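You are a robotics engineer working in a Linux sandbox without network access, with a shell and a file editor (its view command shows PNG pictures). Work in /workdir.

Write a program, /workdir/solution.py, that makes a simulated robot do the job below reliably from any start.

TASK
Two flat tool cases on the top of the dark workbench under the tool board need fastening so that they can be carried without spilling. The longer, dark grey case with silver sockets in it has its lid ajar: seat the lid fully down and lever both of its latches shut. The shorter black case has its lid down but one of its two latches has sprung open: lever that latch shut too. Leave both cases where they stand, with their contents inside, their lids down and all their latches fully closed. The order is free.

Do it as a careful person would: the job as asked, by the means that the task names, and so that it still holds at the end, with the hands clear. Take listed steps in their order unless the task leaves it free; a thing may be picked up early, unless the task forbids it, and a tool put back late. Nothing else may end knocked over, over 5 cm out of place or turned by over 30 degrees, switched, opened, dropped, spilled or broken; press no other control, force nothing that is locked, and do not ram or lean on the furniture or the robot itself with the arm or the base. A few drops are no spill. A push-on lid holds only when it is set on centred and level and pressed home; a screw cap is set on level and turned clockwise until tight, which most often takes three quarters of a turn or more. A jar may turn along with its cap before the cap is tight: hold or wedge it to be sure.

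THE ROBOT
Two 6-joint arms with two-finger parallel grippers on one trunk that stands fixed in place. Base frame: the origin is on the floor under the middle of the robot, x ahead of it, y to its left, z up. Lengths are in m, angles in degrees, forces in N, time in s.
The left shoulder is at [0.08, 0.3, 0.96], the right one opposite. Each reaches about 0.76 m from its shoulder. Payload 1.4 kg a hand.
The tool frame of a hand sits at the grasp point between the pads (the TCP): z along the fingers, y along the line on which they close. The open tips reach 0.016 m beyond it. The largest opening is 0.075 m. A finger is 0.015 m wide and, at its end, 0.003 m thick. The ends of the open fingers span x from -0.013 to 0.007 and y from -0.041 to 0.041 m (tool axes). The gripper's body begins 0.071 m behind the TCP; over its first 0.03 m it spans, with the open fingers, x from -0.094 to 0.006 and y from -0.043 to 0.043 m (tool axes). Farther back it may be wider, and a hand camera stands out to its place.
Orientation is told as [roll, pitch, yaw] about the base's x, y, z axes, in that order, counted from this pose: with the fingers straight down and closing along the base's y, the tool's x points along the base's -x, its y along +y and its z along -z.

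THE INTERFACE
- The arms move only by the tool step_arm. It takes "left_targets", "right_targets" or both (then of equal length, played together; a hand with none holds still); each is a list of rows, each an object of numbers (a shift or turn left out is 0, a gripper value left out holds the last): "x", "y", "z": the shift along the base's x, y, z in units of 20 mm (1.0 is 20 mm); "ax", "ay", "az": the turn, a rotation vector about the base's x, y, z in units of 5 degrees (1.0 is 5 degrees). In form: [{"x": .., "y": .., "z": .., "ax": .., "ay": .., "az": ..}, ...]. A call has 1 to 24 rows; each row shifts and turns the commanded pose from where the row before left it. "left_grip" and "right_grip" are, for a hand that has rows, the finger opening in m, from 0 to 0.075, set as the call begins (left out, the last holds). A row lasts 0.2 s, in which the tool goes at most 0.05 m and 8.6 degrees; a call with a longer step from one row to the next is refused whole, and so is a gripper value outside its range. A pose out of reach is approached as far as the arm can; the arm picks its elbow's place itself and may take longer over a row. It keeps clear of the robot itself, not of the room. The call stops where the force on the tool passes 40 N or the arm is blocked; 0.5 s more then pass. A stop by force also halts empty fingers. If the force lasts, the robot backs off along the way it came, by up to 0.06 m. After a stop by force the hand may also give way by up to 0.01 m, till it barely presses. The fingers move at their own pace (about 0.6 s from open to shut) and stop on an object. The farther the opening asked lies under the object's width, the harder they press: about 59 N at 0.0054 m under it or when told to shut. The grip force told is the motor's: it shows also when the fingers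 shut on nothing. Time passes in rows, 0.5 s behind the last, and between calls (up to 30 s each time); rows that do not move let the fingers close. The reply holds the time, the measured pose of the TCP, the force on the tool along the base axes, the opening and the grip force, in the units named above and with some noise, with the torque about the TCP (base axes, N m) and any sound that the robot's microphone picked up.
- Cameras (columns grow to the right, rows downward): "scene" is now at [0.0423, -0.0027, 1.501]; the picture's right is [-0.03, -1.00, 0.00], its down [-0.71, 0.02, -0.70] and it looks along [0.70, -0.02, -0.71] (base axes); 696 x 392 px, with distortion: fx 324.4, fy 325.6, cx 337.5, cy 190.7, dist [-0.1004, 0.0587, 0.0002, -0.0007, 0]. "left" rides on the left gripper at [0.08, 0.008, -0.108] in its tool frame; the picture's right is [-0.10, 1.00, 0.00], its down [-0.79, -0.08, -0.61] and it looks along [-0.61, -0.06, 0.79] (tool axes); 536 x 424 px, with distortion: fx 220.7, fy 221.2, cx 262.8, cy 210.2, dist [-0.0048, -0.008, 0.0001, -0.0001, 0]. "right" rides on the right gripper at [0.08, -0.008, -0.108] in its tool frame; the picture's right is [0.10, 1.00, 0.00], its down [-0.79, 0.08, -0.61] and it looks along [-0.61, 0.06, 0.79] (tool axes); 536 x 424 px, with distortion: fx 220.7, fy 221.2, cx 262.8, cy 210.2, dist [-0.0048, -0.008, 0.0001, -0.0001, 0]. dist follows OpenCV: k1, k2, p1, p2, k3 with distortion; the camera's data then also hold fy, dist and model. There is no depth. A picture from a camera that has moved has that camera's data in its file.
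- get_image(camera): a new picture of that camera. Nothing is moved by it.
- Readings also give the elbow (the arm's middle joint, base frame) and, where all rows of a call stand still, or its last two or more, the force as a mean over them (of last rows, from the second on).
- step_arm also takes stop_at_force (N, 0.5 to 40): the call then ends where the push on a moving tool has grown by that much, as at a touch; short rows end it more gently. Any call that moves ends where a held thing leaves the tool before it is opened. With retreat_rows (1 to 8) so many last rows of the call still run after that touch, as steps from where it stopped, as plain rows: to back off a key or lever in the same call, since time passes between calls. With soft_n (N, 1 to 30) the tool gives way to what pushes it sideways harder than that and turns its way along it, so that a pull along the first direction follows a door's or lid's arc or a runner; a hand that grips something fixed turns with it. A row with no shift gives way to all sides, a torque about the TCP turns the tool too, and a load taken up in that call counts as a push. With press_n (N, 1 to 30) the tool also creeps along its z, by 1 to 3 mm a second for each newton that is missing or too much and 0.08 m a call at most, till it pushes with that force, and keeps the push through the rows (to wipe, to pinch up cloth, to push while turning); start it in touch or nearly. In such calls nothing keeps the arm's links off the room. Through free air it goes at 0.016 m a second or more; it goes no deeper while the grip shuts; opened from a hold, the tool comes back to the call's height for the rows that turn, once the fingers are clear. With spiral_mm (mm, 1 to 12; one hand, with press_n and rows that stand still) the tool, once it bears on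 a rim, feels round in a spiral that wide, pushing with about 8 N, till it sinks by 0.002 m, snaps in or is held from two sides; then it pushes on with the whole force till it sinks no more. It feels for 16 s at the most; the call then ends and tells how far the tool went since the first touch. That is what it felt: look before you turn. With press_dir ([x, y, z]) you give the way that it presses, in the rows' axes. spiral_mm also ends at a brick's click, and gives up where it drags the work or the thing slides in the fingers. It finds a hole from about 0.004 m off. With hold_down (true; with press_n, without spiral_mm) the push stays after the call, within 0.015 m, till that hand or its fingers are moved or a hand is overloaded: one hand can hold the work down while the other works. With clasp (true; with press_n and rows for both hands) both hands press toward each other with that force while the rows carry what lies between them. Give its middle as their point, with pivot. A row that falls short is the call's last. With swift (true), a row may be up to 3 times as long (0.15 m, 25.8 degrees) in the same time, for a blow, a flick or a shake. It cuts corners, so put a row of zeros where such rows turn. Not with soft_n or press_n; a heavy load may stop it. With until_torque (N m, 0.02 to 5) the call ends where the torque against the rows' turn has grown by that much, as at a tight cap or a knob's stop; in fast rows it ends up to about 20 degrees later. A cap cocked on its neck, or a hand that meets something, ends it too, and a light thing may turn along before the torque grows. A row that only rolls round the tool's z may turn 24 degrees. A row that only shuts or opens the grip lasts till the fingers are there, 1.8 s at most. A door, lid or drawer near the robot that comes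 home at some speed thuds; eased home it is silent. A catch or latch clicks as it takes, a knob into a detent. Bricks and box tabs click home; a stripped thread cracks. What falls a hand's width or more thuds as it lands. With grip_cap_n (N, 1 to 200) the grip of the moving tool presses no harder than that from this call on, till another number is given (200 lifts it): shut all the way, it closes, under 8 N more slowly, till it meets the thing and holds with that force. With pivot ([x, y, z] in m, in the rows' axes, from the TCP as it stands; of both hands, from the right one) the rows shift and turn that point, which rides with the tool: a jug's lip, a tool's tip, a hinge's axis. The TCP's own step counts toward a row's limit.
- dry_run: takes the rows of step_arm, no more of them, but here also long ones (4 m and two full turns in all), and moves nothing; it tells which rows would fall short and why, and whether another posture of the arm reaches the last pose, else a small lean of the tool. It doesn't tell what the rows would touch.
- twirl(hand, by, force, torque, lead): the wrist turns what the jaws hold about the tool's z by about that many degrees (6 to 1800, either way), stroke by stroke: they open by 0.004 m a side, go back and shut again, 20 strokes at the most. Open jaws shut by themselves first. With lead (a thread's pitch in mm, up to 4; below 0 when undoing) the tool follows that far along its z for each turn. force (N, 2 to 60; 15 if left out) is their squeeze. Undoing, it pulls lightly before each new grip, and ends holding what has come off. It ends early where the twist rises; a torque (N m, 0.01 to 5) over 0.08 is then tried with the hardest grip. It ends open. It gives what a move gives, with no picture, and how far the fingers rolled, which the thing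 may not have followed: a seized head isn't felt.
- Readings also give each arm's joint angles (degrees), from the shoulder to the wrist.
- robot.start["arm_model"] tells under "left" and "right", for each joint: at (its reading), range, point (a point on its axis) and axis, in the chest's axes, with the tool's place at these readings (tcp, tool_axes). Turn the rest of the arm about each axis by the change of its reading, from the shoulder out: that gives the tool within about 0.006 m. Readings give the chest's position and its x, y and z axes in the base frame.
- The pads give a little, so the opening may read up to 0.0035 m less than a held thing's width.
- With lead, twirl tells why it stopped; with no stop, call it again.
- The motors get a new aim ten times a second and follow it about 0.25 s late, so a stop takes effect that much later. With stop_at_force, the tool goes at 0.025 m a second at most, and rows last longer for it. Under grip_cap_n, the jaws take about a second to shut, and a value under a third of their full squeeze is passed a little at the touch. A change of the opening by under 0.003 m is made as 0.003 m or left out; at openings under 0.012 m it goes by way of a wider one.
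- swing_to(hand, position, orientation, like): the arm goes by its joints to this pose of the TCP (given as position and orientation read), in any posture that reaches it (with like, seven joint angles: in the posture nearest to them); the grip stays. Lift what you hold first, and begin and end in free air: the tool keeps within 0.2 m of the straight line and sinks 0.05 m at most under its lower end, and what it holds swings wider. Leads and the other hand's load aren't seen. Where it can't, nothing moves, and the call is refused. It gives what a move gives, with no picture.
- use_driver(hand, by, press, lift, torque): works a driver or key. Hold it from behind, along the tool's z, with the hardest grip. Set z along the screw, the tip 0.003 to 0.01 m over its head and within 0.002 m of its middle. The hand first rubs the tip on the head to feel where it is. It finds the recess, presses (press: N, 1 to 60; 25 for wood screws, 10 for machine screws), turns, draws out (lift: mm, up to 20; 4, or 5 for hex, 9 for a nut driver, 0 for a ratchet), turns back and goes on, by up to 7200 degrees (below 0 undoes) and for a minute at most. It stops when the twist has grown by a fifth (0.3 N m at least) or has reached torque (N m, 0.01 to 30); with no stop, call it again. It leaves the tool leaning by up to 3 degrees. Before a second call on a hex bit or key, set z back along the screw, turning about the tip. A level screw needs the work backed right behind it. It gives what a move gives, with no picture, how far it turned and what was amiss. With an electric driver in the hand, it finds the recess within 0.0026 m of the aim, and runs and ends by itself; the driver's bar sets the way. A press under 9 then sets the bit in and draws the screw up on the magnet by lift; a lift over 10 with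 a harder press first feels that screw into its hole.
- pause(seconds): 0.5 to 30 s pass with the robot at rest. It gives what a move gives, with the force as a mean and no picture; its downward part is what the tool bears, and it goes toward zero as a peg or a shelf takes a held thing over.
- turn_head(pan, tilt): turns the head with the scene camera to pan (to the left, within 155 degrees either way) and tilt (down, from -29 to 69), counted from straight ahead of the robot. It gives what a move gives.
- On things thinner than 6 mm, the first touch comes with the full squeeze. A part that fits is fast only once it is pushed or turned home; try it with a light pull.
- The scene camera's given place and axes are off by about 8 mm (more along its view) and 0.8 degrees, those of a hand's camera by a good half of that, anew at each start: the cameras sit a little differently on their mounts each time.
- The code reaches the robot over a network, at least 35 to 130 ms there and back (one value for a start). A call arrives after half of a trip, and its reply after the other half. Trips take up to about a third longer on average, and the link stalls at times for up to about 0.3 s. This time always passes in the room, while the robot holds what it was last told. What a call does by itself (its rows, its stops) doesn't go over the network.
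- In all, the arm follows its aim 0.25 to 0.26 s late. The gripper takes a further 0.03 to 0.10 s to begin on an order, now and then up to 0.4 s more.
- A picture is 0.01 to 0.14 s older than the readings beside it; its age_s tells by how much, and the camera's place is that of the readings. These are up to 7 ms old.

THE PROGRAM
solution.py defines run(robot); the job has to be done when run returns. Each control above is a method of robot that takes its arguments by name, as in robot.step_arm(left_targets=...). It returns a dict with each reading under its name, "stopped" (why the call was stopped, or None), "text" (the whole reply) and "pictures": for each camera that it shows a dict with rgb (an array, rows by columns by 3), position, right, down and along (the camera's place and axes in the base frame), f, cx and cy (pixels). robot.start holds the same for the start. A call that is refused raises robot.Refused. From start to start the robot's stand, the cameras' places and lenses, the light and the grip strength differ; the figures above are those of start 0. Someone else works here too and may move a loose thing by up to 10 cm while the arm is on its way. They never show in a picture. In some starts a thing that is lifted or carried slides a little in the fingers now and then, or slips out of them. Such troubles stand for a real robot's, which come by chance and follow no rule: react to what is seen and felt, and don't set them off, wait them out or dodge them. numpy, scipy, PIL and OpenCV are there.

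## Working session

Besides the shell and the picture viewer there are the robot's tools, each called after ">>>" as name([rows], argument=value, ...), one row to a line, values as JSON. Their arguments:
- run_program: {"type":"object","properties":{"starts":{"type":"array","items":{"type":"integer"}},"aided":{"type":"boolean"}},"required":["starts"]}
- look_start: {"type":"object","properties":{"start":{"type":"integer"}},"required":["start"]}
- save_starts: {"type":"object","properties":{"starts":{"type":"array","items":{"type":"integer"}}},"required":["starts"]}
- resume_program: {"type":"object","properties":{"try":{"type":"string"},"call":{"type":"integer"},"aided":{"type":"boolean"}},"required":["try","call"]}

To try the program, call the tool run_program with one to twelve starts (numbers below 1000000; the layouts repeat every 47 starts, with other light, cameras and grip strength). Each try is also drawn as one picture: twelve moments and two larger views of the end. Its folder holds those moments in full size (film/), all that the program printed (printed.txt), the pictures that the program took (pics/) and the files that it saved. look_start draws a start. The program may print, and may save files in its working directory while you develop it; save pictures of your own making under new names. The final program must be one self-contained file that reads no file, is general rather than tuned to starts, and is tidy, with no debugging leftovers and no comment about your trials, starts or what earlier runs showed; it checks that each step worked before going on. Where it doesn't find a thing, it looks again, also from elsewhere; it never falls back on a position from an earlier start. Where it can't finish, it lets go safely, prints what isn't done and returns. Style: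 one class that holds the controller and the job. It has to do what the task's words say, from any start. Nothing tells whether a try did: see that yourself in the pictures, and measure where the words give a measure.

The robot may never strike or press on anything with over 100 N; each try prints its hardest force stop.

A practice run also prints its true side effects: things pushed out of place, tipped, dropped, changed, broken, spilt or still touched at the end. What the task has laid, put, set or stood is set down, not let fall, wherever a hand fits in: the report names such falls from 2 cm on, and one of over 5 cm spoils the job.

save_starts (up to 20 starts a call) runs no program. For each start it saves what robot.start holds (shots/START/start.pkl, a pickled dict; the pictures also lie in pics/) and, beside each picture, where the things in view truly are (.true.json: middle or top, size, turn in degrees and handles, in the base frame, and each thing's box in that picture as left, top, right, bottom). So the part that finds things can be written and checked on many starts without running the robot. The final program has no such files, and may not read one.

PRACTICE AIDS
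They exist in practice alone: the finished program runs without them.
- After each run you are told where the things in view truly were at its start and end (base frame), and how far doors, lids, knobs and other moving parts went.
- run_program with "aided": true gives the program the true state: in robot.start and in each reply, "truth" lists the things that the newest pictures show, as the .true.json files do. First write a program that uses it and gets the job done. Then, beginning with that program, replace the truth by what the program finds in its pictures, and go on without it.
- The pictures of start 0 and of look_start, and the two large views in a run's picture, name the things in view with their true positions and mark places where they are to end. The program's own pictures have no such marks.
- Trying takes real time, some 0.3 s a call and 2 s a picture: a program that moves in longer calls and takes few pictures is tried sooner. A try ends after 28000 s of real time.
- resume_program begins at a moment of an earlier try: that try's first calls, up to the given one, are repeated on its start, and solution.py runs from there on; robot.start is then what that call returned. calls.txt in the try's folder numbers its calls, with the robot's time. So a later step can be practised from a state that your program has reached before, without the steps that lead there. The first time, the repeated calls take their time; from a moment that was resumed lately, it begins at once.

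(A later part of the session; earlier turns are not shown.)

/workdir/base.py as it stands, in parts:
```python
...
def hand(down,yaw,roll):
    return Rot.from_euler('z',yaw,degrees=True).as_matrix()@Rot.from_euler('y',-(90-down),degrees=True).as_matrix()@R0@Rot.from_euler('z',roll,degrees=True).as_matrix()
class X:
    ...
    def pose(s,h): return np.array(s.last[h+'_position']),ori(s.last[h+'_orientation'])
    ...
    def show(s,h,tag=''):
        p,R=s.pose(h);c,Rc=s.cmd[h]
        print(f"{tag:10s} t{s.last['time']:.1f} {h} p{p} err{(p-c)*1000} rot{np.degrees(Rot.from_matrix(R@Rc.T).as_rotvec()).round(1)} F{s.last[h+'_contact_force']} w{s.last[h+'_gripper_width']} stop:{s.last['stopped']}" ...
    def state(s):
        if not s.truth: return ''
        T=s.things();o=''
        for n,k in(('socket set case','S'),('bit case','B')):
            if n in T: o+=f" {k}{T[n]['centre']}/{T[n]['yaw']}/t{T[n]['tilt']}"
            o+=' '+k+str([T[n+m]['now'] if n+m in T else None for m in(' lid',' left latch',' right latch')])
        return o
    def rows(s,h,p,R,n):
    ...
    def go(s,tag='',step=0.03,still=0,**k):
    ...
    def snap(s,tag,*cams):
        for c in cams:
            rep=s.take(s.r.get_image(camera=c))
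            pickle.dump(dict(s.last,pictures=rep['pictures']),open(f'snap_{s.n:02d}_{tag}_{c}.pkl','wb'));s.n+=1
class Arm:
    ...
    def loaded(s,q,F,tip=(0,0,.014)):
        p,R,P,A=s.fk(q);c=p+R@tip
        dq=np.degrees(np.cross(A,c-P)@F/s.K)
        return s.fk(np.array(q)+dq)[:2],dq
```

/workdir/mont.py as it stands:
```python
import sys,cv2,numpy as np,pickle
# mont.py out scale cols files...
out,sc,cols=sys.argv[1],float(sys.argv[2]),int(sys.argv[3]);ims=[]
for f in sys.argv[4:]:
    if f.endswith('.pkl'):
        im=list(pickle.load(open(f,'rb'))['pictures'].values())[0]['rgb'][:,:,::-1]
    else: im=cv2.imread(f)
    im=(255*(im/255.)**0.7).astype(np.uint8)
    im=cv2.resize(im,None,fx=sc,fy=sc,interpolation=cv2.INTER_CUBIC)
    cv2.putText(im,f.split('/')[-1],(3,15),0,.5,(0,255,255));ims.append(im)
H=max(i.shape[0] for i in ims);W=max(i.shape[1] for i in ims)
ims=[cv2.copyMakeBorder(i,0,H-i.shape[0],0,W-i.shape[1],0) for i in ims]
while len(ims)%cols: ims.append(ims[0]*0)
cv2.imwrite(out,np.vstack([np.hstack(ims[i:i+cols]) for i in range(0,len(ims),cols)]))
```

>>> run_program(starts=[0], aided=true)

```text
start 0: the program ran to its end; ended at 20 s after 13 calls; force stops 0; side effects: none; picture: runs/007_start0/film.png
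truly, at the start (base frame, m): bit case left latch middle [0.564, -0.13, 1.087], turned to 80.0 degrees (shut 0.0, open 80.0); socket set case lid middle [0.646, 0.05, 1.136], turned to 29.7 degrees (shut 0.0, open 105.0); socket set case left latch middle [0.57, 0.146, 1.087], turned to 80.0 degrees (shut 0.0, open 80.0); socket set case right latch middle [0.57, -0.046, 1.087], turned to 80.0 degrees (shut 0.0, open 80.0); bit case right latch middle [0.576, -0.27, 1.105], turned to 0.0 degrees (shut 0.0, open 80.0); bit case middle [0.622, -0.2, 1.091], turned -90.0 degrees; quarter-inch socket middle [0.614, 0.155, 1.092], turned -90.0 degrees; bit case lid middle [0.623, -0.2, 1.116], turned to -0.0 degrees (shut 0.0, open 105.0); quarter-inch socket middle [0.614, 0.125, 1.092], turned -90.0 degrees; quarter-inch socket middle [0.614, 0.095, 1.092], turned -90.0 degrees; quarter-inch socket middle [0.614, 0.065, 1.092], turned -90.0 degrees; glove tub middle [0.7, 0.207, 0.665], turned -90.0 degrees; socket set case middle [0.632, 0.05, 1.089], turned -90.0 degrees; quarter-inch socket middle [0.614, 0.035, 1.092], turned -90.0 degrees; patch kit case right latch middle [0.718, 0.415, 1.1], turned to 0.0 degrees (shut 0.0, open 80.0); pannier bag middle [0.78, 0.387, 0.764], turned -90.0 degrees
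truly, at the end (base frame, m): bit case left latch middle [0.564, -0.13, 1.087], turned to 80.0 degrees (shut 0.0, open 80.0); socket set case lid middle [0.635, 0.05, 1.115], turned to -0.0 degrees (shut 0.0, open 105.0); socket set case left latch middle [0.57, 0.146, 1.087], turned to 80.0 degrees (shut 0.0, open 80.0); socket set case right latch middle [0.57, -0.046, 1.087], turned to 80.0 degrees (shut 0.0, open 80.0); socket set case middle [0.632, 0.05, 1.089], turned -90.0 degrees; bit case lid middle [0.623, -0.2, 1.116], turned to -0.0 degrees (shut 0.0, open 105.0); bit case middle [0.622, -0.2, 1.091], turned -90.0 degrees; bit case right latch middle [0.576, -0.27, 1.105], turned to 0.0 degrees (shut 0.0, open 80.0); patch kit case right latch middle [0.718, 0.415, 1.1], turned to 0.0 degrees (shut 0.0, open 80.0); patch kit case left latch middle [0.708, 0.489, 1.1], turned to 0.0 degrees (shut 0.0, open 80.0); patch kit case middle [0.752, 0.457, 1.087], turned -82.0 degrees; patch kit case lid middle [0.754, 0.458, 1.107], turned to -0.0 degrees (shut 0.0, open 105.0); saddle bag middle [0.68, 0.579, 1.095], turned -80.0 degrees; tyre glue bottle middle [0.98, 0.275, 1.117], turned -90.0 degrees
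truly, parts that move: bit case left latch turns from 0 (shut) to 80 (open) degrees: 80 at the start, 80 to 80 on the way, 80 at the end; socket set case lid turns from 0 (shut) to 105 (open) degrees: 29.7 at the start, -0 to 29.7 on the way, -0 at the end; socket set case left latch turns from 0 (shut) to 80 (open) degrees: 80 at the start, 80 to 80 on the way, 80 at the end; socket set case right latch turns from 0 (shut) to 80 (open) degrees: 80 at the start, 80 to 80 on the way, 80 at the end; bit case right latch turns from 0 (shut) to 80 (open) degrees: 0 at the start, 0 to 0 on the way, 0 at the end; bit case lid turns from 0 (shut) to 105 (open) degrees: -0 at the start, -0 to -0 on the way, -0 at the end; patch kit case right latch turns from 0 (shut) to 80 (open) degrees: 0 at the start, 0 to 0 on the way, 0 at the end; patch kit case left latch turns from 0 (shut) to 80 (open) degrees: 0 at the start, 0 to 0 on the way, 0 at the end
 -2.1 -4.4] rot[-0.3  0.7 -0.3] F[0.4, -0.5, 0.0] w0.0298 stop:None []  S[0.632, 0.05, 1.089]/-90.0/t0 S[29.7, 80.0, 80.0] B[0.622, -0.2, 1.091]/-90.0/t2 B[-0.0, 80.0, 0.0]
over       t6.9 right p[0.6237 0.027  1.2151] err[-1.3 -3.   5.1] rot[ 0.3 -0.6 -0.1] F[-10.8, -7.5, -6.4] w0.0298 stop:None []  S[0.632, 0.05, 1.089]/-90.0/t0 S[29.7, 80.0, 80.0] B[0.622, -0.2, 1.091]/-90.0/t2 B[-0.0, 80.0, 0.0]
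down       t10.2 right p[0.6268 0.0312 1.1607] err[1.8 1.2 0.7] rot[ 0.  -0.1  0. ] F[-4.2, -3.9, -3.5] w0.0298 stop:None []  S[0.632, 0.05, 1.089]/-90.0/t0 S[13.6, 80.0, 80.0] B[0.622, -0.2, 1.091]/-90.0/t2 B[-0.0, 80.0, 0.0]
down       t12.5 right p[0.625  0.0297 1.1443] err[ 0.  -0.3 19.3] rot[ 1.2 -2.2 -0.1] F[-0.2, -0.7, 1.9] w0.0298 stop:None ['heard: thud']  S[0.632, 0.05, 1.089]/-90.0/t0 S[-0.0, 80.0, 80.0] B[0.622, -0.2, 1.091]/-90.0/t2 B[-0.0, 80.0, 0.0]
2 [0.6235 0.0289 1.1165] [ 0.   0.9  0.   0.7  2.8 -0.  -0. ]
load       t14.0 right p[0.6245 0.0299 1.1438] err[ 0.9786  1.0078 27.3497] rot[ 2.1 -3.6  0. ] F[-3.8, -1.7, -1.3] w0.0298 stop:None []  S[0.632, 0.05, 1.089]/-90.0/t0 S[-0.0, 80.0, 80.0] B[0.622, -0.2, 1.091]/-90.0/t2 B[-0.0, 80.0, 0.0]
[31.0, 35.6, 0.0, 57.8, 4.4, 93.0, 0.5]
4 [0.6205 0.0271 1.0895] [ 0.   1.9  0.   1.4  5.6 -0.  -0. ]
load       t15.7 right p[0.6248 0.0298 1.1425] err[ 4.3069  2.6826 53.03  ] rot[ 4.6 -7.2 -0.1] F[0.2, -0.2, 3.9] w0.0298 stop:None []  S[0.632, 0.05, 1.089]/-90.0/t0 S[-0.0, 80.0, 80.0] B[0.622, -0.2, 1.091]/-90.0/t2 B[-0.0, 80.0, 0.0]
[31.0, 35.7, 0.0, 57.8, 4.4, 93.0, 0.7]
6 [0.6161 0.0245 1.0631] [ 0.   2.8  0.   2.1  8.5 -0.  -0. ]
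load       t17.5 right p[0.6245 0.0299 1.1412] err[ 8.3764  5.3633 78.1244] rot[  6.8 -10.6  -0.1] F[-0.9, -0.1, 4.8] w0.0298 stop:None []  S[0.632, 0.05, 1.089]/-90.0/t0 S[-0.0, 80.0, 80.0] B[0.622, -0.2, 1.091]/-90.0/t2 B[-0.0, 80.0, 0.0]
[31.0, 35.7, 0.0, 57.7, 4.8, 93.0, 0.8]
8 [0.6105 0.0212 1.0374] [ 0.   3.7  0.   2.8 11.3 -0.1 -0. ]
load       t19.7 right p[0.626  0.031  1.1518] err[ 15.5405   9.8218 114.4261] rot[ 10.2 -16.1  -0.1] F[1.7, 0.7, 0.8] w0.0298 stop:stopped in row 6 (right hand): the arm was blocked (hand on something outside); the commanded pose is now the measured one ['stops so far: 1', 'stopped in row 6 (right hand): the arm was blocked (hand on something outside); the commanded pose is now the measured one']  S[0.632, 0.05, 1.089]/-90.0/t0 S[-0.0, 80.0, 80.0] B[0.622, -0.2, 1.091]/-90.0/t2 B[-0.0, 80.0, 0.0]
[31.0, 35.7, 0.0, 57.4, 3.2, 93.0, 1.0]
```

```bash
cd /workdir; cut -c1-330 $(ls -d runs/* | tail -1)/printed.txt | sed 's/ B\[.*//'
```

```text
up1        t2.0 left p[0.3998 0.3002 0.999 ] err[-0.2  0.2 -1. ] rot[0.  0.6 0. ] F[4.1, 0.3, 1.3] w0.0749 stop:None []  S[0.632, 0.05, 1.089]/-90.0/t0 S[29.7, 80.0, 80.0]
up1        t2.0 right p[ 0.3999 -0.2991  0.9998] err[-0.1  0.9 -0.2] rot[-0.   0.6  0.1] F[2.7, -0.4, 3.4] w0.0749 stop:None []  S[0.632, 0.05, 1.089]/-90.0/t0 S[29.7, 80.0, 80.0]
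up2        t5.0 left p[0.4706 0.2028 1.0845] err[0.6 2.8 4.5] rot[-0.4 -0.1  0.9] F[-0.1, 1.5, 1.8] w0.0 stop:None []  S[0.632, 0.05, 1.089]/-90.0/t0 S[29.7, 80.0, 80.0]
up2        t5.0 right p[ 0.4981 -0.1021  1.2056] err[-1.9 -2.1 -4.4] rot[-0.3  0.7 -0.3] F[0.4, -0.5, 0.0] w0.0298 stop:None []  S[0.632, 0.05, 1.089]/-90.0/t0 S[29.7, 80.0, 80.0]
over       t6.9 right p[0.6237 0.027  1.2151] err[-1.3 -3.   5.1] rot[ 0.3 -0.6 -0.1] F[-10.8, -7.5, -6.4] w0.0298 stop:None []  S[0.632, 0.05, 1.089]/-90.0/t0 S[29.7, 80.0, 80.0]
down       t10.2 right p[0.6268 0.0312 1.1607] err[1.8 1.2 0.7] rot[ 0.  -0.1  0. ] F[-4.2, -3.9, -3.5] w0.0298 stop:None []  S[0.632, 0.05, 1.089]/-90.0/t0 S[13.6, 80.0, 80.0]
down       t12.5 right p[0.625  0.0297 1.1443] err[ 0.  -0.3 19.3] rot[ 1.2 -2.2 -0.1] F[-0.2, -0.7, 1.9] w0.0298 stop:None ['heard: thud']  S[0.632, 0.05, 1.089]/-90.0/t0 S[-0.0, 80.0, 80.0]
2 [0.6235 0.0289 1.1165] [ 0.   0.9  0.   0.7  2.8 -0.  -0. ]
load       t14.0 right p[0.6245 0.0299 1.1438] err[ 0.9786  1.0078 27.3497] rot[ 2.1 -3.6  0. ] F[-3.8, -1.7, -1.3] w0.0298 stop:None []  S[0.632, 0.05, 1.089]/-90.0/t0 S[-0.0, 80.0, 80.0]
[31.0, 35.6, 0.0, 57.8, 4.4, 93.0, 0.5]
4 [0.6205 0.0271 1.0895] [ 0.   1.9  0.   1.4  5.6 -0.  -0. ]
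load       t15.7 right p[0.6248 0.0298 1.1425] err[ 4.3069  2.6826 53.03  ] rot[ 4.6 -7.2 -0.1] F[0.2, -0.2, 3.9] w0.0298 stop:None []  S[0.632, 0.05, 1.089]/-90.0/t0 S[-0.0, 80.0, 80.0]
[31.0, 35.7, 0.0, 57.8, 4.4, 93.0, 0.7]
6 [0.6161 0.0245 1.0631] [ 0.   2.8  0.   2.1  8.5 -0.  -0. ]
load       t17.5 right p[0.6245 0.0299 1.1412] err[ 8.3764  5.3633 78.1244] rot[  6.8 -10.6  -0.1] F[-0.9, -0.1, 4.8] w0.0298 stop:None []  S[0.632, 0.05, 1.089]/-90.0/t0 S[-0.0, 80.0, 80.0]
[31.0, 35.7, 0.0, 57.7, 4.8, 93.0, 0.8]
8 [0.6105 0.0212 1.0374] [ 0.   3.7  0.   2.8 11.3 -0.1 -0. ]
load       t19.7 right p[0.626  0.031  1.1518] err[ 15.5405   9.8218 114.4261] rot[ 10.2 -16.1  -0.1] F[1.7, 0.7, 0.8] w0.0298 stop:stopped in row 6 (right hand): the arm was blocked (hand on something outside); the commanded pose is now the measured one ['stops so far: 1', 'stopped in row 6 (right hand): the arm was blocked (ha
[31.0, 35.7, 0.0, 57.4, 3.2, 93.0, 1.0]
```

```bash
cd /workdir; sed -i 's/^        return o$/        return o/; s/ stop:{s.last\[.stopped.\]}"/ stop:{bool(s.last["stopped"])}"/' base.py; grep -n 'stop:' base.py | cut -c1-80; cat > exp.py <<'E'
def run(robot):
    x=X(robot);A=Arm(robot,'right')
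    x.go('up1',left=((.40,.3,1.0),hand(45,0,0)),right=((.40,-.3,1.0),hand(45,0,0)))
    x.go('up2',left=((.47,.2,1.08),hand(0,-10,0)),right=((.50,-.1,1.21),hand(0,25,0)),left_grip=0.,right_grip=0.0)
    x.go('over',right=((.615,.07,1.20),hand(0,33,0)))
    x.go('down',right=((.615,.07,1.16),hand(5,33,0)),step=0.004)
    x.go('down',right=((.615,.07,1.135),hand(8,33,0)),step=0.004)
    q=x.last['right_joint angles']
    (p,R),dq=A.loaded(q,np.array([0,0,-6.5]))
    rep=x.go('load',right=(p,R),step=0.008,still=2)
    x.snap('held','scene','left')
    x.go('low',left=((.52,.15,1.06),hand(0,-10,0)))
    x.go('in',left=((.55,.15,1.06),hand(0,-10,0)))
    x.go('lift',left=((.55,.15,1.135),None),step=0.005)
    x.show('right')
    for a in np.arange(.555,.615,0.004):
        rep=x.go('push',left=((a,.15,1.13),None),still=2)
        if 'click' in rep['text']: break
    x.show('right')
    x.snap('pushed','scene','left')
    x.go('back',left=((.52,.146,1.125),None))
E
cat base.py exp.py > solution.py; python3 -c "import solution"
```

```text
24:        print(f"{tag:10s} t{s.last['time']:.1f} {h} p{p} err{(p-c)*1000} rot{
```

>>> run_program(starts=[0], aided=true)

```text
start 0: the program ran to its end; ended at 39 s after 29 calls; force stops 0; side effects: socket set case lid is still touched; picture: runs/008_start0/film.png
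truly, at the start (base frame, m): bit case left latch middle [0.564, -0.13, 1.087], turned to 80.0 degrees (shut 0.0, open 80.0); socket set case lid middle [0.646, 0.05, 1.136], turned to 29.7 degrees (shut 0.0, open 105.0); socket set case left latch middle [0.57, 0.146, 1.087], turned to 80.0 degrees (shut 0.0, open 80.0); socket set case right latch middle [0.57, -0.046, 1.087], turned to 80.0 degrees (shut 0.0, open 80.0); bit case right latch middle [0.576, -0.27, 1.105], turned to 0.0 degrees (shut 0.0, open 80.0); bit case middle [0.622, -0.2, 1.091], turned -90.0 degrees; quarter-inch socket middle [0.614, 0.155, 1.092], turned -90.0 degrees; bit case lid middle [0.623, -0.2, 1.116], turned to -0.0 degrees (shut 0.0, open 105.0); quarter-inch socket middle [0.614, 0.125, 1.092], turned -90.0 degrees; quarter-inch socket middle [0.614, 0.095, 1.092], turned -90.0 degrees; quarter-inch socket middle [0.614, 0.065, 1.092], turned -90.0 degrees; glove tub middle [0.7, 0.207, 0.665], turned -90.0 degrees; socket set case middle [0.632, 0.05, 1.089], turned -90.0 degrees; quarter-inch socket middle [0.614, 0.035, 1.092], turned -90.0 degrees; patch kit case right latch middle [0.718, 0.415, 1.1], turned to 0.0 degrees (shut 0.0, open 80.0); pannier bag middle [0.78, 0.387, 0.764], turned -90.0 degrees
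truly, at the end (base frame, m): socket set case lid middle [0.665, 0.041, 1.115], turned to -0.0 degrees (shut 0.0, open 105.0); socket set case left latch middle [0.633, 0.146, 1.105], turned to 8.3 degrees (shut 0.0, open 80.0); socket set case right latch middle [0.581, -0.039, 1.087], turned to 80.0 degrees (shut 0.0, open 80.0); socket set case middle [0.663, 0.041, 1.089], turned -102.0 degrees; bit case lid middle [0.623, -0.2, 1.116], turned to -0.0 degrees (shut 0.0, open 105.0); bit case middle [0.622, -0.2, 1.091], turned -90.0 degrees; patch kit case right latch middle [0.718, 0.415, 1.1], turned to 0.0 degrees (shut 0.0, open 80.0); bit case right latch middle [0.576, -0.27, 1.105], turned to 0.0 degrees (shut 0.0, open 80.0); patch kit case lid middle [0.754, 0.458, 1.107], turned to -0.0 degrees (shut 0.0, open 105.0); patch kit case middle [0.752, 0.457, 1.087], turned -82.0 degrees; patch kit case left latch middle [0.708, 0.489, 1.1], turned to 0.0 degrees (shut 0.0, open 80.0); tyre glue bottle middle [0.98, 0.275, 1.117], turned -90.0 degrees; spoke box middle [0.78, 0.137, 0.728], turned -90.0 degrees
truly, parts that move: bit case left latch turns from 0 (shut) to 80 (open) degrees: 80 at the start, 80 to 80 on the way, 80 at the end; socket set case lid turns from 0 (shut) to 105 (open) degrees: 29.7 at the start, -0 to 29.7 on the way, -0 at the end; socket set case left latch turns from 0 (shut) to 80 (open) degrees: 80 at the start, 8 to 80 on the way, 8.3 at the end; socket set case right latch turns from 0 (shut) to 80 (open) degrees: 80 at the start, 80 to 80 on the way, 80 at the end; bit case right latch turns from 0 (shut) to 80 (open) degrees: 0 at the start, 0 to 0 on the way, 0 at the end; bit case lid turns from 0 (shut) to 105 (open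) degrees: -0 at the start, -0 to -0 on the way, -0 at the end; patch kit case right latch turns from 0 (shut) to 80 (open) degrees: 0 at the start, 0 to 0 on the way, 0 at the end; patch kit case left latch turns from 0 (shut) to 80 (open) degrees: 0 at the start, 0 to 0 on the way, 0 at the end
0/t2 B[-0.0, 80.0, 0.0]
push       t28.4 left p[0.5749 0.1502 1.1222] err[-4.1  0.2 -7.8] rot[0.2 1.4 0.5] F[-5.9, 1.3, -2.6] w0.0 stop:False []  S[0.645, 0.048, 1.089]/-95.0/t0 S[-0.0, 8.0, 80.0] B[0.622, -0.2, 1.091]/-90.0/t2 B[-0.0, 80.0, 0.0]
push       t29.5 left p[0.5794 0.1502 1.1224] err[-3.6  0.2 -7.6] rot[0.2 1.5 0.6] F[-5.5, 0.5, -2.1] w0.0 stop:False []  S[0.647, 0.047, 1.089]/-96.0/t0 S[-0.0, 8.0, 80.0] B[0.622, -0.2, 1.091]/-90.0/t2 B[-0.0, 80.0, 0.0]
push       t30.7 left p[0.5831 0.1502 1.1227] err[-3.9  0.2 -7.3] rot[0.2 1.4 0.6] F[-5.9, 1.4, -2.6] w0.0 stop:False []  S[0.65, 0.046, 1.089]/-97.0/t0 S[-0.0, 8.0, 80.0] B[0.622, -0.2, 1.091]/-90.0/t2 B[-0.0, 80.0, 0.0]
push       t31.8 left p[0.5869 0.1504 1.1228] err[-4.1  0.4 -7.2] rot[0.2 1.5 0.5] F[-6.8, 1.2, -2.6] w0.0 stop:False []  S[0.652, 0.045, 1.089]/-98.0/t0 S[-0.0, 8.1, 80.0] B[0.622, -0.2, 1.091]/-90.0/t2 B[-0.0, 80.0, 0.0]
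push       t33.0 left p[0.5906 0.1502 1.123 ] err[-4.4  0.2 -7. ] rot[0.3 1.6 0.5] F[-5.8, 0.4, -2.3] w0.0 stop:False []  S[0.654, 0.045, 1.089]/-99.0/t0 S[-0.0, 8.0, 80.0] B[0.622, -0.2, 1.091]/-90.0/t2 B[-0.0, 80.0, 0.0]
push       t34.1 left p[0.5947 0.15   1.1232] err[-4.3  0.  -6.8] rot[0.2 1.4 0.4] F[-6.3, 2.0, -1.9] w0.0 stop:False []  S[0.656, 0.044, 1.089]/-100.0/t0 S[-0.0, 8.0, 80.0] B[0.622, -0.2, 1.091]/-90.0/t2 B[-0.0, 80.0, 0.0]
push       t35.3 left p[0.5989 0.15   1.1233] err[-4.1  0.  -6.7] rot[0.2 1.4 0.4] F[-6.6, 1.2, -2.6] w0.0 stop:False []  S[0.659, 0.043, 1.089]/-101.0/t0 S[-0.0, 8.0, 80.0] B[0.622, -0.2, 1.091]/-90.0/t2 B[-0.0, 80.0, 0.0]
push       t36.4 left p[0.6023 0.1499 1.1234] err[-4.7 -0.1 -6.6] rot[0.2 1.3 0.4] F[-6.1, 0.8, -1.7] w0.0 stop:False []  S[0.661, 0.042, 1.089]/-101.0/t0 S[-0.0, 8.0, 80.0] B[0.622, -0.2, 1.091]/-90.0/t2 B[-0.0, 80.0, 0.0]
push       t37.6 left p[0.6062 0.1498 1.1235] err[-4.8 -0.2 -6.5] rot[0.2 1.2 0.2] F[-7.6, 1.5, -2.1] w0.0 stop:False []  S[0.663, 0.041, 1.089]/-102.0/t0 S[-0.0, 8.0, 80.0] B[0.622, -0.2, 1.091]/-90.0/t2 B[-0.0, 80.0, 0.0]
           t37.6 right p[0.614  0.0687 1.1411] err[ 8.469   5.27   85.1767] rot[  7.6 -11.2  -0. ] F[-1.9, -1.4, 4.4] w0.0 stop:False []  S[0.663, 0.041, 1.089]/-102.0/t0 S[-0.0, 8.0, 80.0] B[0.622, -0.2, 1.091]/-90.0/t2 B[-0.0, 80.0, 0.0]
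back       t39.0 left p[0.5246 0.1466 1.1214] err[ 4.6  0.6 -3.6] rot[-0.   0.8  0.1] F[6.5, -1.8, 1.3] w0.0 stop:False []  S[0.663, 0.041, 1.089]/-102.0/t0 S[-0.0, 8.3, 80.0] B[0.622, -0.2, 1.091]/-90.0/t2 B[-0.0, None, 0.0]
```

```bash
cd /workdir; cut -c1-330 $(ls -d runs/* | tail -1)/printed.txt | sed 's/ B\[.*//' | head -18
```

```text
up1        t1.9 left p[0.4003 0.3002 0.9995] err[ 0.3  0.2 -0.5] rot[0.  0.4 0. ] F[4.0, 0.2, 2.0] w0.0749 stop:False []  S[0.632, 0.05, 1.089]/-90.0/t0 S[29.7, 80.0, 80.0]
up1        t1.9 right p[ 0.4004 -0.2994  0.9999] err[ 0.4  0.6 -0.1] rot[-0.1  0.3  0.1] F[3.5, -0.2, 3.5] w0.0749 stop:False []  S[0.632, 0.05, 1.089]/-90.0/t0 S[29.7, 80.0, 80.0]
up2        t4.8 left p[0.4702 0.2009 1.0846] err[0.2 0.9 4.6] rot[-0.4 -0.1  0.1] F[0.7, 2.2, 3.4] w0.0 stop:False []  S[0.632, 0.05, 1.089]/-90.0/t0 S[29.7, 80.0, 80.0]
up2        t4.8 right p[ 0.4986 -0.103   1.2058] err[-1.4 -3.  -4.2] rot[ 0.   0.9 -0.4] F[-4.8, -2.5, -5.0] w0.0 stop:False []  S[0.632, 0.05, 1.089]/-90.0/t0 S[29.7, 80.0, 80.0]
over       t6.7 right p[0.6143 0.066  1.2053] err[-0.7 -4.   5.3] rot[ 0.6 -0.5 -0.4] F[-10.6, -8.1, -6.2] w0.0 stop:False []  S[0.632, 0.05, 1.089]/-90.0/t0 S[29.7, 80.0, 80.0]
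down       t9.5 right p[0.615  0.0701 1.1686] err[0.  0.1 8.6] rot[ 0.6 -0.9 -0.1] F[4.0, 1.4, 2.1] w0.0 stop:False []  S[0.633, 0.05, 1.089]/-90.0/t0 S[18.3, 80.0, 80.0]
down       t11.4 right p[0.6148 0.0698 1.1449] err[-0.2 -0.2  9.9] rot[ 0.6 -1.1  0. ] F[1.2, 0.7, 2.1] w0.0 stop:False ['heard: thud']  S[0.633, 0.05, 1.089]/-90.0/t0 S[-0.0, 80.0, 80.0]
load       t14.4 right p[0.615  0.0689 1.1413] err[ 9.469   5.47   85.3767] rot[  7.9 -11.6  -0. ] F[2.6, 1.7, 8.5] w0.0 stop:False []  S[0.633, 0.05, 1.089]/-90.0/t0 S[-0.0, 80.0, 80.0]
low        t15.6 left p[0.5191 0.153  1.0576] err[-0.9  3.  -2.4] rot[-0.2  0.3  0.1] F[-5.4, 3.2, 0.7] w0.0 stop:False []  S[0.633, 0.05, 1.089]/-90.0/t0 S[-0.0, 80.0, 80.0]
in         t16.7 left p[0.548 0.15  1.061] err[-2.  0.  1.] rot[-0.4 -0.3  0.2] F[-5.5, 0.5, 0.2] w0.0 stop:False []  S[0.633, 0.05, 1.089]/-90.0/t0 S[-0.0, 80.0, 80.0]
lift       t20.3 left p[0.5504 0.1486 1.1151] err[  0.4  -1.4 -19.9] rot[0.6 2.6 0.2] F[-0.4, 0.3, -4.0] w0.0 stop:False []  S[0.633, 0.05, 1.089]/-90.0/t0 S[-0.0, 23.1, 80.0]
           t20.3 right p[0.6139 0.0687 1.1411] err[ 8.369   5.27   85.1767] rot[  7.7 -11.2   0.1] F[-2.3, -1.1, 4.9] w0.0 stop:False []  S[0.633, 0.05, 1.089]/-90.0/t0 S[-0.0, 23.1, 80.0]
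push       t21.5 left p[0.5515 0.1495 1.1175] err[ -3.5  -0.5 -12.5] rot[0.5 2.2 0.3] F[-3.5, 1.1, -1.8] w0.0 stop:False []  S[0.633, 0.05, 1.089]/-90.0/t0 S[-0.0, 18.3, 80.0]
push       t22.6 left p[0.5545 0.1494 1.1204] err[-4.5 -0.6 -9.6] rot[0.3 1.8 0.1] F[-5.2, -0.3, -2.0] w0.0 stop:False []  S[0.633, 0.05, 1.089]/-90.0/t0 S[-0.0, 10.1, 80.0]
push       t23.8 left p[0.5581 0.1497 1.1211] err[-4.9 -0.3 -8.9] rot[0.3 1.7 0.2] F[-6.7, 0.8, -3.0] w0.0 stop:False []  S[0.634, 0.05, 1.089]/-91.0/t0 S[-0.0, 8.0, 80.0]
push       t24.9 left p[0.5624 0.1499 1.1218] err[-4.6 -0.1 -8.2] rot[0.3 1.6 0.4] F[-6.4, 1.6, -1.9] w0.0 stop:False []  S[0.637, 0.05, 1.089]/-92.0/t0 S[-0.0, 8.0, 80.0]
push       t26.1 left p[0.566  0.1502 1.1218] err[-5.   0.2 -8.2] rot[0.2 1.5 0.4] F[-6.4, 1.3, -1.7] w0.0 stop:False []  S[0.639, 0.049, 1.089]/-93.0/t0 S[-0.0, 8.0, 80.0]
push       t27.2 left p[0.5706 0.1501 1.122 ] err[-4.4  0.1 -8. ] rot[0.2 1.5 0.6] F[-7.0, 1.6, -2.8] w0.0 stop:False []  S[0.642, 0.048, 1.089]/-94.0/t0 S[-0.0, 8.0, 80.0]
```

```bash
cd /workdir; cat >> base.py <<'E'
def settle(x,h,p,R=None,n=3,tag='settle',**k):
    "bring the measured pose to p"
    p=np.array(p,float)
    x.go(tag,**{h:(p,R)},**k)
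    for i in range(n):
        e=p-x.pose(h)[0]
        if np.linalg.norm(e)<0.0015: break
        x.go(tag,**{h:(x.cmd[h][0]+e*0.8,None)})
E
cat > exp.py <<'E'
def run(robot):
    x=X(robot);A=Arm(robot,'right')
    x.go('up1',left=((.40,.3,1.0),hand(45,0,0)),right=((.40,-.3,1.0),hand(45,0,0)))
    x.go('up2',left=((.47,.2,1.08),hand(0,-10,0)),right=((.50,-.1,1.21),hand(0,25,0)),left_grip=0.,right_grip=0.0)
    x.go('over',right=((.62,.03,1.20),hand(0,33,0)))
    x.go('down',right=((.62,.03,1.16),hand(5,33,0)),step=0.004)
    x.go('down',right=((.62,.03,1.135),hand(8,33,0)),step=0.004)
    q=x.last['right_joint angles']
    (p,R),dq=A.loaded(q,np.array([0,0,-6.5]))
    rep=x.go('load',right=(p,R),step=0.008,still=2)
    x.go('low',left=((.52,.155,1.06),hand(0,-10,0)))
    x.go('in',left=((.55,.155,1.06),hand(0,-10,0)))
    x.go('lift',left=((.55,.155,1.135),None),step=0.005)
    x.go('push',left=((.560,.155,1.13),None),step=0.003)
    x.go('back',left=((.53,.18,1.122),hand(0,-25,0)),left_grip=0.075)
    settle(x,'left',(.55,.175,1.122))
    x.snap('pre','left')
    settle(x,'left',(.578,.169,1.122),step=0.004)
    x.snap('straddle','left','scene')
    for w in (0.068,0.062,0.058,0.054,0.05,0.0):
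        x.go('pinch%.3f'%w,left=(x.cmd['left'][0],None),left_grip=w,still=3);print(x.last['left_gripper_force'])
    x.snap('pinched','left','scene')
    x.go('open',left=(x.cmd['left'][0],None),left_grip=0.075,still=3)
    x.go('back',left=((.53,.18,1.122),hand(0,-25,0)))
    x.snap('after','left')
E
cat base.py exp.py > solution.py; python3 -c "import solution"
```

```text
(no output)
```

>>> run_program(starts=[0], aided=true)

```text
start 0: the program ran to its end; ended at 41 s after 33 calls; force stops 0; side effects: socket set case lid is still touched; picture: runs/009_start0/film.png
truly, at the start (base frame, m): bit case left latch middle [0.564, -0.13, 1.087], turned to 80.0 degrees (shut 0.0, open 80.0); socket set case lid middle [0.646, 0.05, 1.136], turned to 29.7 degrees (shut 0.0, open 105.0); socket set case left latch middle [0.57, 0.146, 1.087], turned to 80.0 degrees (shut 0.0, open 80.0); socket set case right latch middle [0.57, -0.046, 1.087], turned to 80.0 degrees (shut 0.0, open 80.0); bit case right latch middle [0.576, -0.27, 1.105], turned to 0.0 degrees (shut 0.0, open 80.0); bit case middle [0.622, -0.2, 1.091], turned -90.0 degrees; quarter-inch socket middle [0.614, 0.155, 1.092], turned -90.0 degrees; bit case lid middle [0.623, -0.2, 1.116], turned to -0.0 degrees (shut 0.0, open 105.0); quarter-inch socket middle [0.614, 0.125, 1.092], turned -90.0 degrees; quarter-inch socket middle [0.614, 0.095, 1.092], turned -90.0 degrees; quarter-inch socket middle [0.614, 0.065, 1.092], turned -90.0 degrees; glove tub middle [0.7, 0.207, 0.665], turned -90.0 degrees; socket set case middle [0.632, 0.05, 1.089], turned -90.0 degrees; quarter-inch socket middle [0.614, 0.035, 1.092], turned -90.0 degrees; patch kit case right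 latch middle [0.718, 0.415, 1.1], turned to 0.0 degrees (shut 0.0, open 80.0); pannier bag middle [0.78, 0.387, 0.764], turned -90.0 degrees
truly, at the end (base frame, m): bit case left latch middle [0.564, -0.13, 1.087], turned to 80.0 degrees (shut 0.0, open 80.0); socket set case lid middle [0.633, 0.053, 1.115], turned to -0.0 degrees (shut 0.0, open 105.0); socket set case left latch middle [0.584, 0.154, 1.103], turned to 19.0 degrees (shut 0.0, open 80.0); socket set case right latch middle [0.56, -0.037, 1.087], turned to 80.0 degrees (shut 0.0, open 80.0); socket set case middle [0.631, 0.054, 1.089], turned -95.0 degrees; bit case lid middle [0.623, -0.2, 1.116], turned to -0.0 degrees (shut 0.0, open 105.0); bit case middle [0.622, -0.2, 1.091], turned -90.0 degrees; patch kit case right latch middle [0.718, 0.415, 1.1], turned to 0.0 degrees (shut 0.0, open 80.0); bit case right latch middle [0.576, -0.27, 1.105], turned to 0.0 degrees (shut 0.0, open 80.0); patch kit case lid middle [0.754, 0.458, 1.107], turned to -0.0 degrees (shut 0.0, open 105.0); patch kit case left latch middle [0.708, 0.489, 1.1], turned to 0.0 degrees (shut 0.0, open 80.0); patch kit case middle [0.752, 0.457, 1.087], turned -82.0 degrees; saddle bag middle [0.68, 0.579, 1.095], turned -80.0 degrees; tyre glue bottle middle [0.98, 0.275, 1.117], turned -90.0 degrees
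truly, parts that move: bit case left latch turns from 0 (shut) to 80 (open) degrees: 80 at the start, 80 to 80 on the way, 80 at the end; socket set case lid turns from 0 (shut) to 105 (open) degrees: 29.7 at the start, -0 to 29.7 on the way, -0 at the end; socket set case left latch turns from 0 (shut) to 80 (open) degrees: 80 at the start, 5.8 to 80 on the way, 19 at the end; socket set case right latch turns from 0 (shut) to 80 (open) degrees: 80 at the start, 80 to 80 on the way, 80 at the end; bit case right latch turns from 0 (shut) to 80 (open) degrees: 0 at the start, 0 to 0 on the way, 0 at the end; bit case lid turns from 0 (shut) to 105 (open) degrees: -0 at the start, -0 to -0 on the way, -0 at the end; patch kit case right latch turns from 0 (shut) to 80 (open) degrees: 0 at the start, 0 to 0 on the way, 0 at the end; patch kit case left latch turns from 0 (shut) to 80 (open) degrees: 0 at the start, 0 to 0 on the way, 0 at the end
0.3 -0.2] F[-6.1, 0.9, -0.6] w0.0749 stop:False []  S[0.634, 0.051, 1.089]/-91.0/t0 S[-0.0, 8.2, 80.0] B[0.622, -0.2, 1.091]/-90.0/t2 B[-0.0, 80.0, 0.0]
settle     t28.9 left p[0.5782 0.1696 1.1205] err[-2.92  0.28  1.38] rot[-0.  -0.  -0.2] F[-6.2, 0.9, -3.4] w0.0749 stop:False []  S[0.634, 0.051, 1.089]/-91.0/t0 S[-0.0, 8.3, 80.0] B[0.622, -0.2, 1.091]/-90.0/t2 B[-0.0, 80.0, 0.0]
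settle     t29.6 left p[0.578  0.1687 1.1205] err[-2.96 -0.14  0.18] rot[ 0.  -0.  -0.2] F[-4.4, 0.9, -1.5] w0.0749 stop:False []  S[0.634, 0.051, 1.089]/-91.0/t0 S[-0.0, 8.3, 80.0] B[0.622, -0.2, 1.091]/-90.0/t2 B[-0.0, 80.0, 0.0]
pinch0.068 t31.3 left p[0.5784 0.1675 1.1208] err[-2.56 -1.34  0.48] rot[-0.  -0.  -0.3] F[-3.7, -0.2, -0.3] w0.0678 stop:False []  S[0.634, 0.052, 1.089]/-91.0/t0 S[-0.0, 8.3, 80.0] B[0.622, -0.2, 1.091]/-90.0/t2 B[-0.0, 80.0, 0.0]
0.0
pinch0.062 t32.8 left p[0.5781 0.1662 1.121 ] err[-2.86 -2.64  0.68] rot[-0.  -0.  -0.4] F[-3.9, 0.3, -1.3] w0.0618 stop:False []  S[0.634, 0.053, 1.089]/-91.0/t0 S[-0.0, 8.3, 80.0] B[0.622, -0.2, 1.091]/-90.0/t2 B[-0.0, 80.0, 0.0]
0.4
pinch0.058 t34.1 left p[0.5779 0.1657 1.1211] err[-3.06 -3.14  0.78] rot[-0.1  0.  -0.6] F[-4.1, 0.3, -0.4] w0.0582 stop:False []  S[0.634, 0.053, 1.089]/-91.0/t0 S[-0.0, 8.2, 80.0] B[0.622, -0.2, 1.091]/-90.0/t2 B[-0.0, 80.0, 0.0]
3.2
pinch0.054 t35.5 left p[0.5783 0.1669 1.1213] err[-2.66 -1.94  0.98] rot[-0.3  0.  -0.3] F[-3.8, -0.2, -0.5] w0.0566 stop:False []  S[0.632, 0.053, 1.089]/-94.0/t0 S[-0.0, 6.6, 80.0] B[0.622, -0.2, 1.091]/-90.0/t2 B[-0.0, 80.0, 0.0]
24.0
pinch0.050 t37.0 left p[0.5788 0.1681 1.1215] err[-2.16 -0.74  1.18] rot[-0.3 -0.1  0.2] F[-3.1, -0.4, 0.5] w0.0554 stop:False []  S[0.631, 0.054, 1.089]/-95.0/t0 S[-0.0, 5.8, 80.0] B[0.622, -0.2, 1.091]/-90.0/t2 B[-0.0, 80.0, 0.0]
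52.0
pinch0.000 t38.4 left p[0.5789 0.1681 1.1216] err[-2.06 -0.74  1.28] rot[-0.3 -0.1  0.2] F[-3.2, 0.0, -0.2] w0.0554 stop:False []  S[0.631, 0.054, 1.089]/-95.0/t0 S[-0.0, 5.8, 80.0] B[0.622, -0.2, 1.091]/-90.0/t2 B[-0.0, 80.0, 0.0]
52.2
open       t40.1 left p[0.5788 0.168  1.1216] err[-2.16 -0.84  1.28] rot[-0.2 -0.   0. ] F[-2.0, -0.4, 0.4] w0.0749 stop:False []  S[0.631, 0.054, 1.089]/-95.0/t0 S[-0.0, 19.0, 80.0] B[0.622, -0.2, 1.091]/-90.0/t2 B[-0.0, 80.0, 0.0]
back       t41.0 left p[0.5313 0.1783 1.1204] err[ 1.3 -1.7 -1.6] rot[-0.2  0.4  0.2] F[6.3, -1.9, 1.8] w0.0749 stop:False []  S[0.631, 0.054, 1.089]/-95.0/t0 S[-0.0, 19.0, 80.0] B[0.622, -0.2, 1.091]/-90.0/t2 B[-0.0, 80.0, 0.0]
```

```bash
cd /workdir; D=$(ls -d runs/* | tail -1); cut -c1-330 $D/printed.txt | sed 's/ B\[.*//' | sed -n '9,26p'; python3 mont.py v/a.png 1.4 2 $D/snap*left.pkl
```

```text
low        t15.3 left p[0.5182 0.1575 1.0571] err[-1.8  2.5 -2.9] rot[-0.1  0.4 -0.1] F[-4.8, 2.7, -0.5] w0.0 stop:False []  S[0.632, 0.05, 1.089]/-90.0/t0 S[-0.0, 80.0, 80.0]
in         t16.3 left p[0.5483 0.1552 1.0616] err[-1.7  0.2  1.6] rot[-0.4 -0.5  0.1] F[-7.4, 2.3, -0.5] w0.0 stop:False []  S[0.632, 0.05, 1.089]/-90.0/t0 S[-0.0, 80.0, 80.0]
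lift       t19.9 left p[0.5508 0.1543 1.1138] err[  0.8  -0.7 -21.2] rot[0.8 2.8 0.1] F[-0.5, -0.6, -3.4] w0.0 stop:False []  S[0.632, 0.05, 1.089]/-90.0/t0 S[-0.0, 22.3, 80.0]
push       t21.2 left p[0.5548 0.155  1.1214] err[-5.2  0.  -8.6] rot[0.4 1.7 0.1] F[-7.0, 2.2, -1.5] w0.0 stop:False []  S[0.633, 0.05, 1.089]/-90.0/t0 S[-0.0, 8.0, 80.0]
back       t22.4 left p[0.5323 0.1779 1.118 ] err[ 2.3 -2.1 -4. ] rot[0.2 0.9 0.4] F[4.3, -1.5, 2.5] w0.0749 stop:False []  S[0.634, 0.051, 1.089]/-91.0/t0 S[-0.0, 8.3, 80.0]
settle     t23.1 left p[0.5474 0.1746 1.1177] err[-2.6 -0.4 -4.3] rot[0.2 0.7 0.3] F[-6.7, 0.7, -2.4] w0.0749 stop:False []  S[0.634, 0.051, 1.089]/-91.0/t0 S[-0.0, 8.3, 80.0]
settle     t23.9 left p[0.5505 0.1742 1.1245] err[-1.58 -1.12 -0.94] rot[ 0. -0.  0.] F[-5.6, -0.8, -1.1] w0.0749 stop:False []  S[0.634, 0.051, 1.089]/-91.0/t0 S[-0.0, 8.3, 80.0]
settle     t24.6 left p[0.5505 0.1743 1.1245] err[-1.18 -1.66  1.06] rot[ 0. -0.  0.] F[-3.1, -0.6, -0.1] w0.0749 stop:False []  S[0.634, 0.051, 1.089]/-91.0/t0 S[-0.0, 8.3, 80.0]
settle     t25.4 left p[0.5505 0.1751 1.1254] err[-0.78 -1.42  3.96] rot[ 0.  -0.3  0. ] F[-0.2, -0.9, 0.5] w0.0749 stop:False []  S[0.634, 0.051, 1.089]/-91.0/t0 S[-0.0, 8.3, 80.0]
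settle     t27.4 left p[0.5753 0.1694 1.1239] err[-2.7  0.4  1.9] rot[ 0.  -0.3 -0.1] F[-6.8, 0.9, -2.0] w0.0749 stop:False []  S[0.634, 0.051, 1.089]/-91.0/t0 S[-0.0, 8.3, 80.0]
settle     t28.1 left p[0.5768 0.1682 1.1237] err[-3.36 -0.48  3.22] rot[ 0.  -0.3 -0.2] F[-6.1, 0.9, -0.6] w0.0749 stop:False []  S[0.634, 0.051, 1.089]/-91.0/t0 S[-0.0, 8.2, 80.0]
settle     t28.9 left p[0.5782 0.1696 1.1205] err[-2.92  0.28  1.38] rot[-0.  -0.  -0.2] F[-6.2, 0.9, -3.4] w0.0749 stop:False []  S[0.634, 0.051, 1.089]/-91.0/t0 S[-0.0, 8.3, 80.0]
settle     t29.6 left p[0.578  0.1687 1.1205] err[-2.96 -0.14  0.18] rot[ 0.  -0.  -0.2] F[-4.4, 0.9, -1.5] w0.0749 stop:False []  S[0.634, 0.051, 1.089]/-91.0/t0 S[-0.0, 8.3, 80.0]
pinch0.068 t31.3 left p[0.5784 0.1675 1.1208] err[-2.56 -1.34  0.48] rot[-0.  -0.  -0.3] F[-3.7, -0.2, -0.3] w0.0678 stop:False []  S[0.634, 0.052, 1.089]/-91.0/t0 S[-0.0, 8.3, 80.0]
0.0
pinch0.062 t32.8 left p[0.5781 0.1662 1.121 ] err[-2.86 -2.64  0.68] rot[-0.  -0.  -0.4] F[-3.9, 0.3, -1.3] w0.0618 stop:False []  S[0.634, 0.053, 1.089]/-91.0/t0 S[-0.0, 8.3, 80.0]
0.4
pinch0.058 t34.1 left p[0.5779 0.1657 1.1211] err[-3.06 -3.14  0.78] rot[-0.1  0.  -0.6] F[-4.1, 0.3, -0.4] w0.0582 stop:False []  S[0.634, 0.053, 1.089]/-91.0/t0 S[-0.0, 8.2, 80.0]
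```

View /workdir/v/a.png

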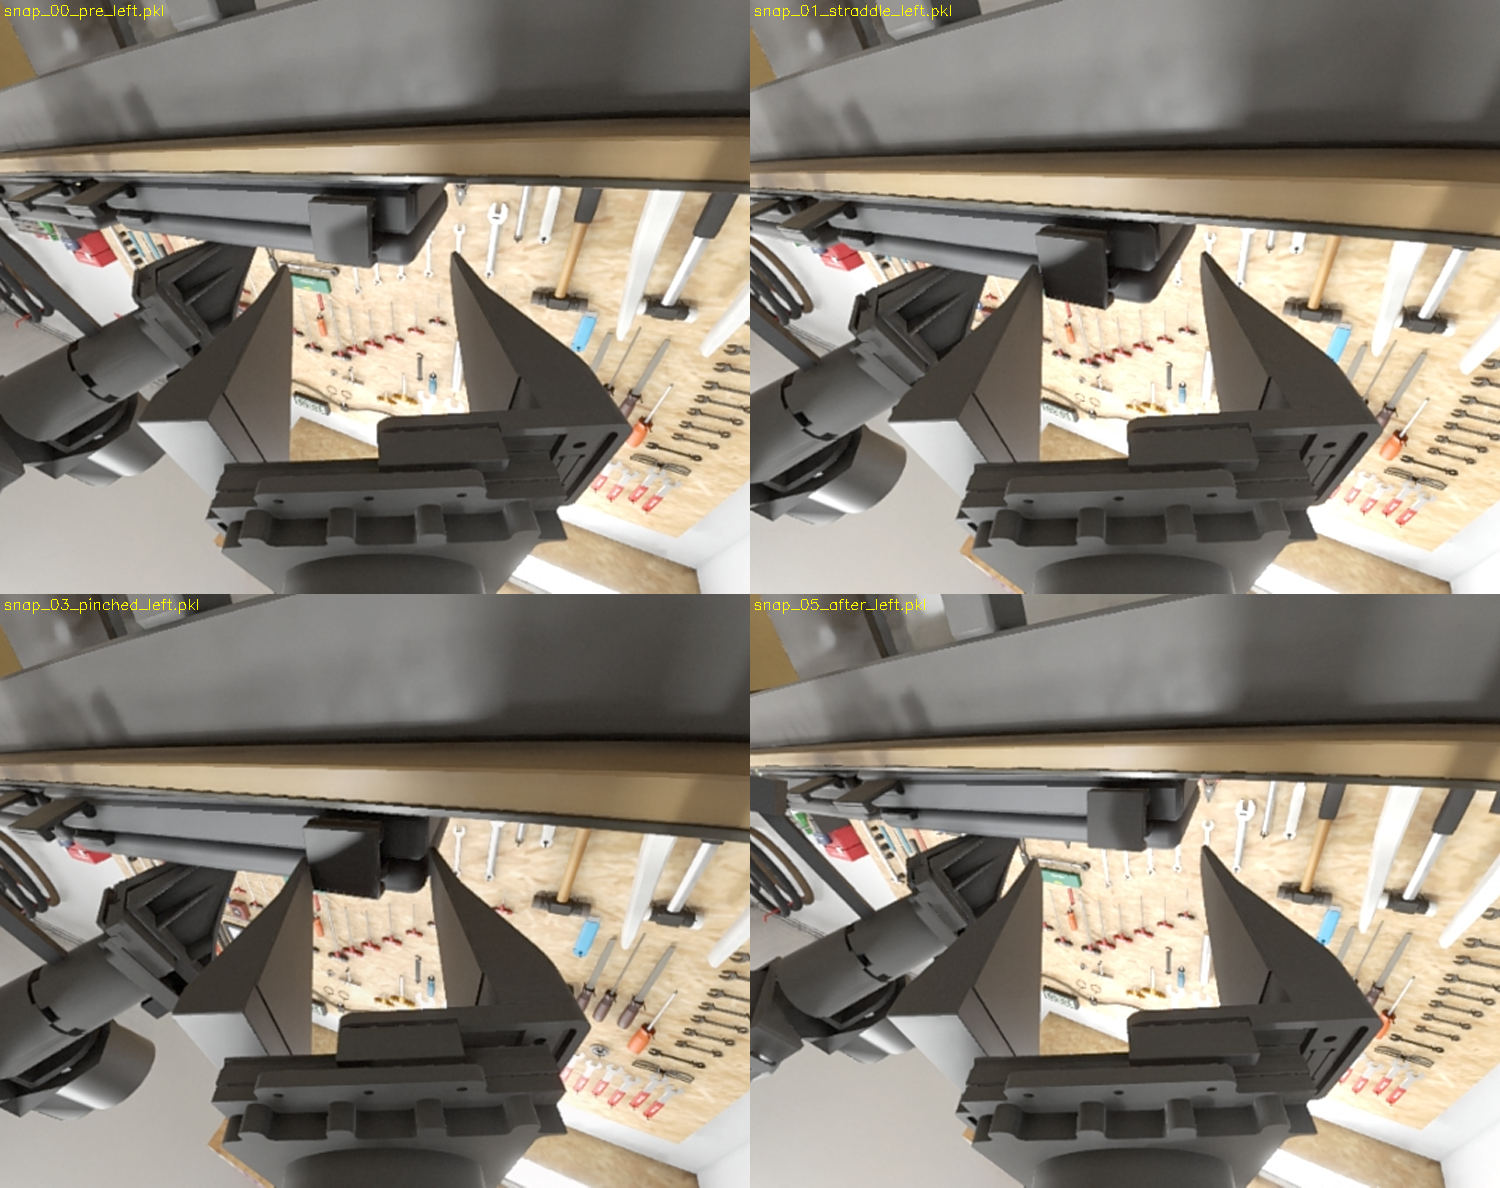

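```bash
cd /workdir; cat > exp.py <<'E'
def run(robot):
    x=X(robot)
    x.go('up1',left=((.40,.3,1.0),hand(45,0,0)),right=((.40,-.3,1.0),hand(45,0,0)))
    x.go('up2',left=((.48,.25,1.2),hand(10,-20,45)),right=((.48,-.3,1.2),hand(10,20,-45)))
    x.go('s',left=((.56,.19,1.19),hand(25,-40,45)),right=((.56,-.31,1.18),hand(25,40,-45)))
    x.snap('s1','left','right')
    x.go('s',left=((.56,.16,1.20),hand(25,-55,20)),right=((.60,-.27,1.18),hand(25,55,-20)))
    x.snap('s2','left','right')
    x.go('s',left=((.54,.16,1.20),hand(30,-20,0)),right=((.56,-.24,1.18),hand(30,10,0)))
    x.snap('s3','left','right')
    x.go('s',left=((.50,.05,1.21),hand(35,-20,0)),right=((.50,-.24,1.21),hand(35,0,0)))
    x.snap('s4','left','right')
    x.go('s',left=((.50,.25,1.21),hand(35,-20,0)),right=((.55,-.10,1.18),hand(25,25,0)))
    x.snap('s5','right','left')
    x.go('s',left=((.50,.25,1.21),hand(0,-90,0)),right=((.52,.0,1.18),hand(15,20,0)),right_grip=0.)
    x.snap('s6','left','right')
E
cat base.py exp.py > solution.py; python3 -c "import solution"
```

```text
(no output)
```

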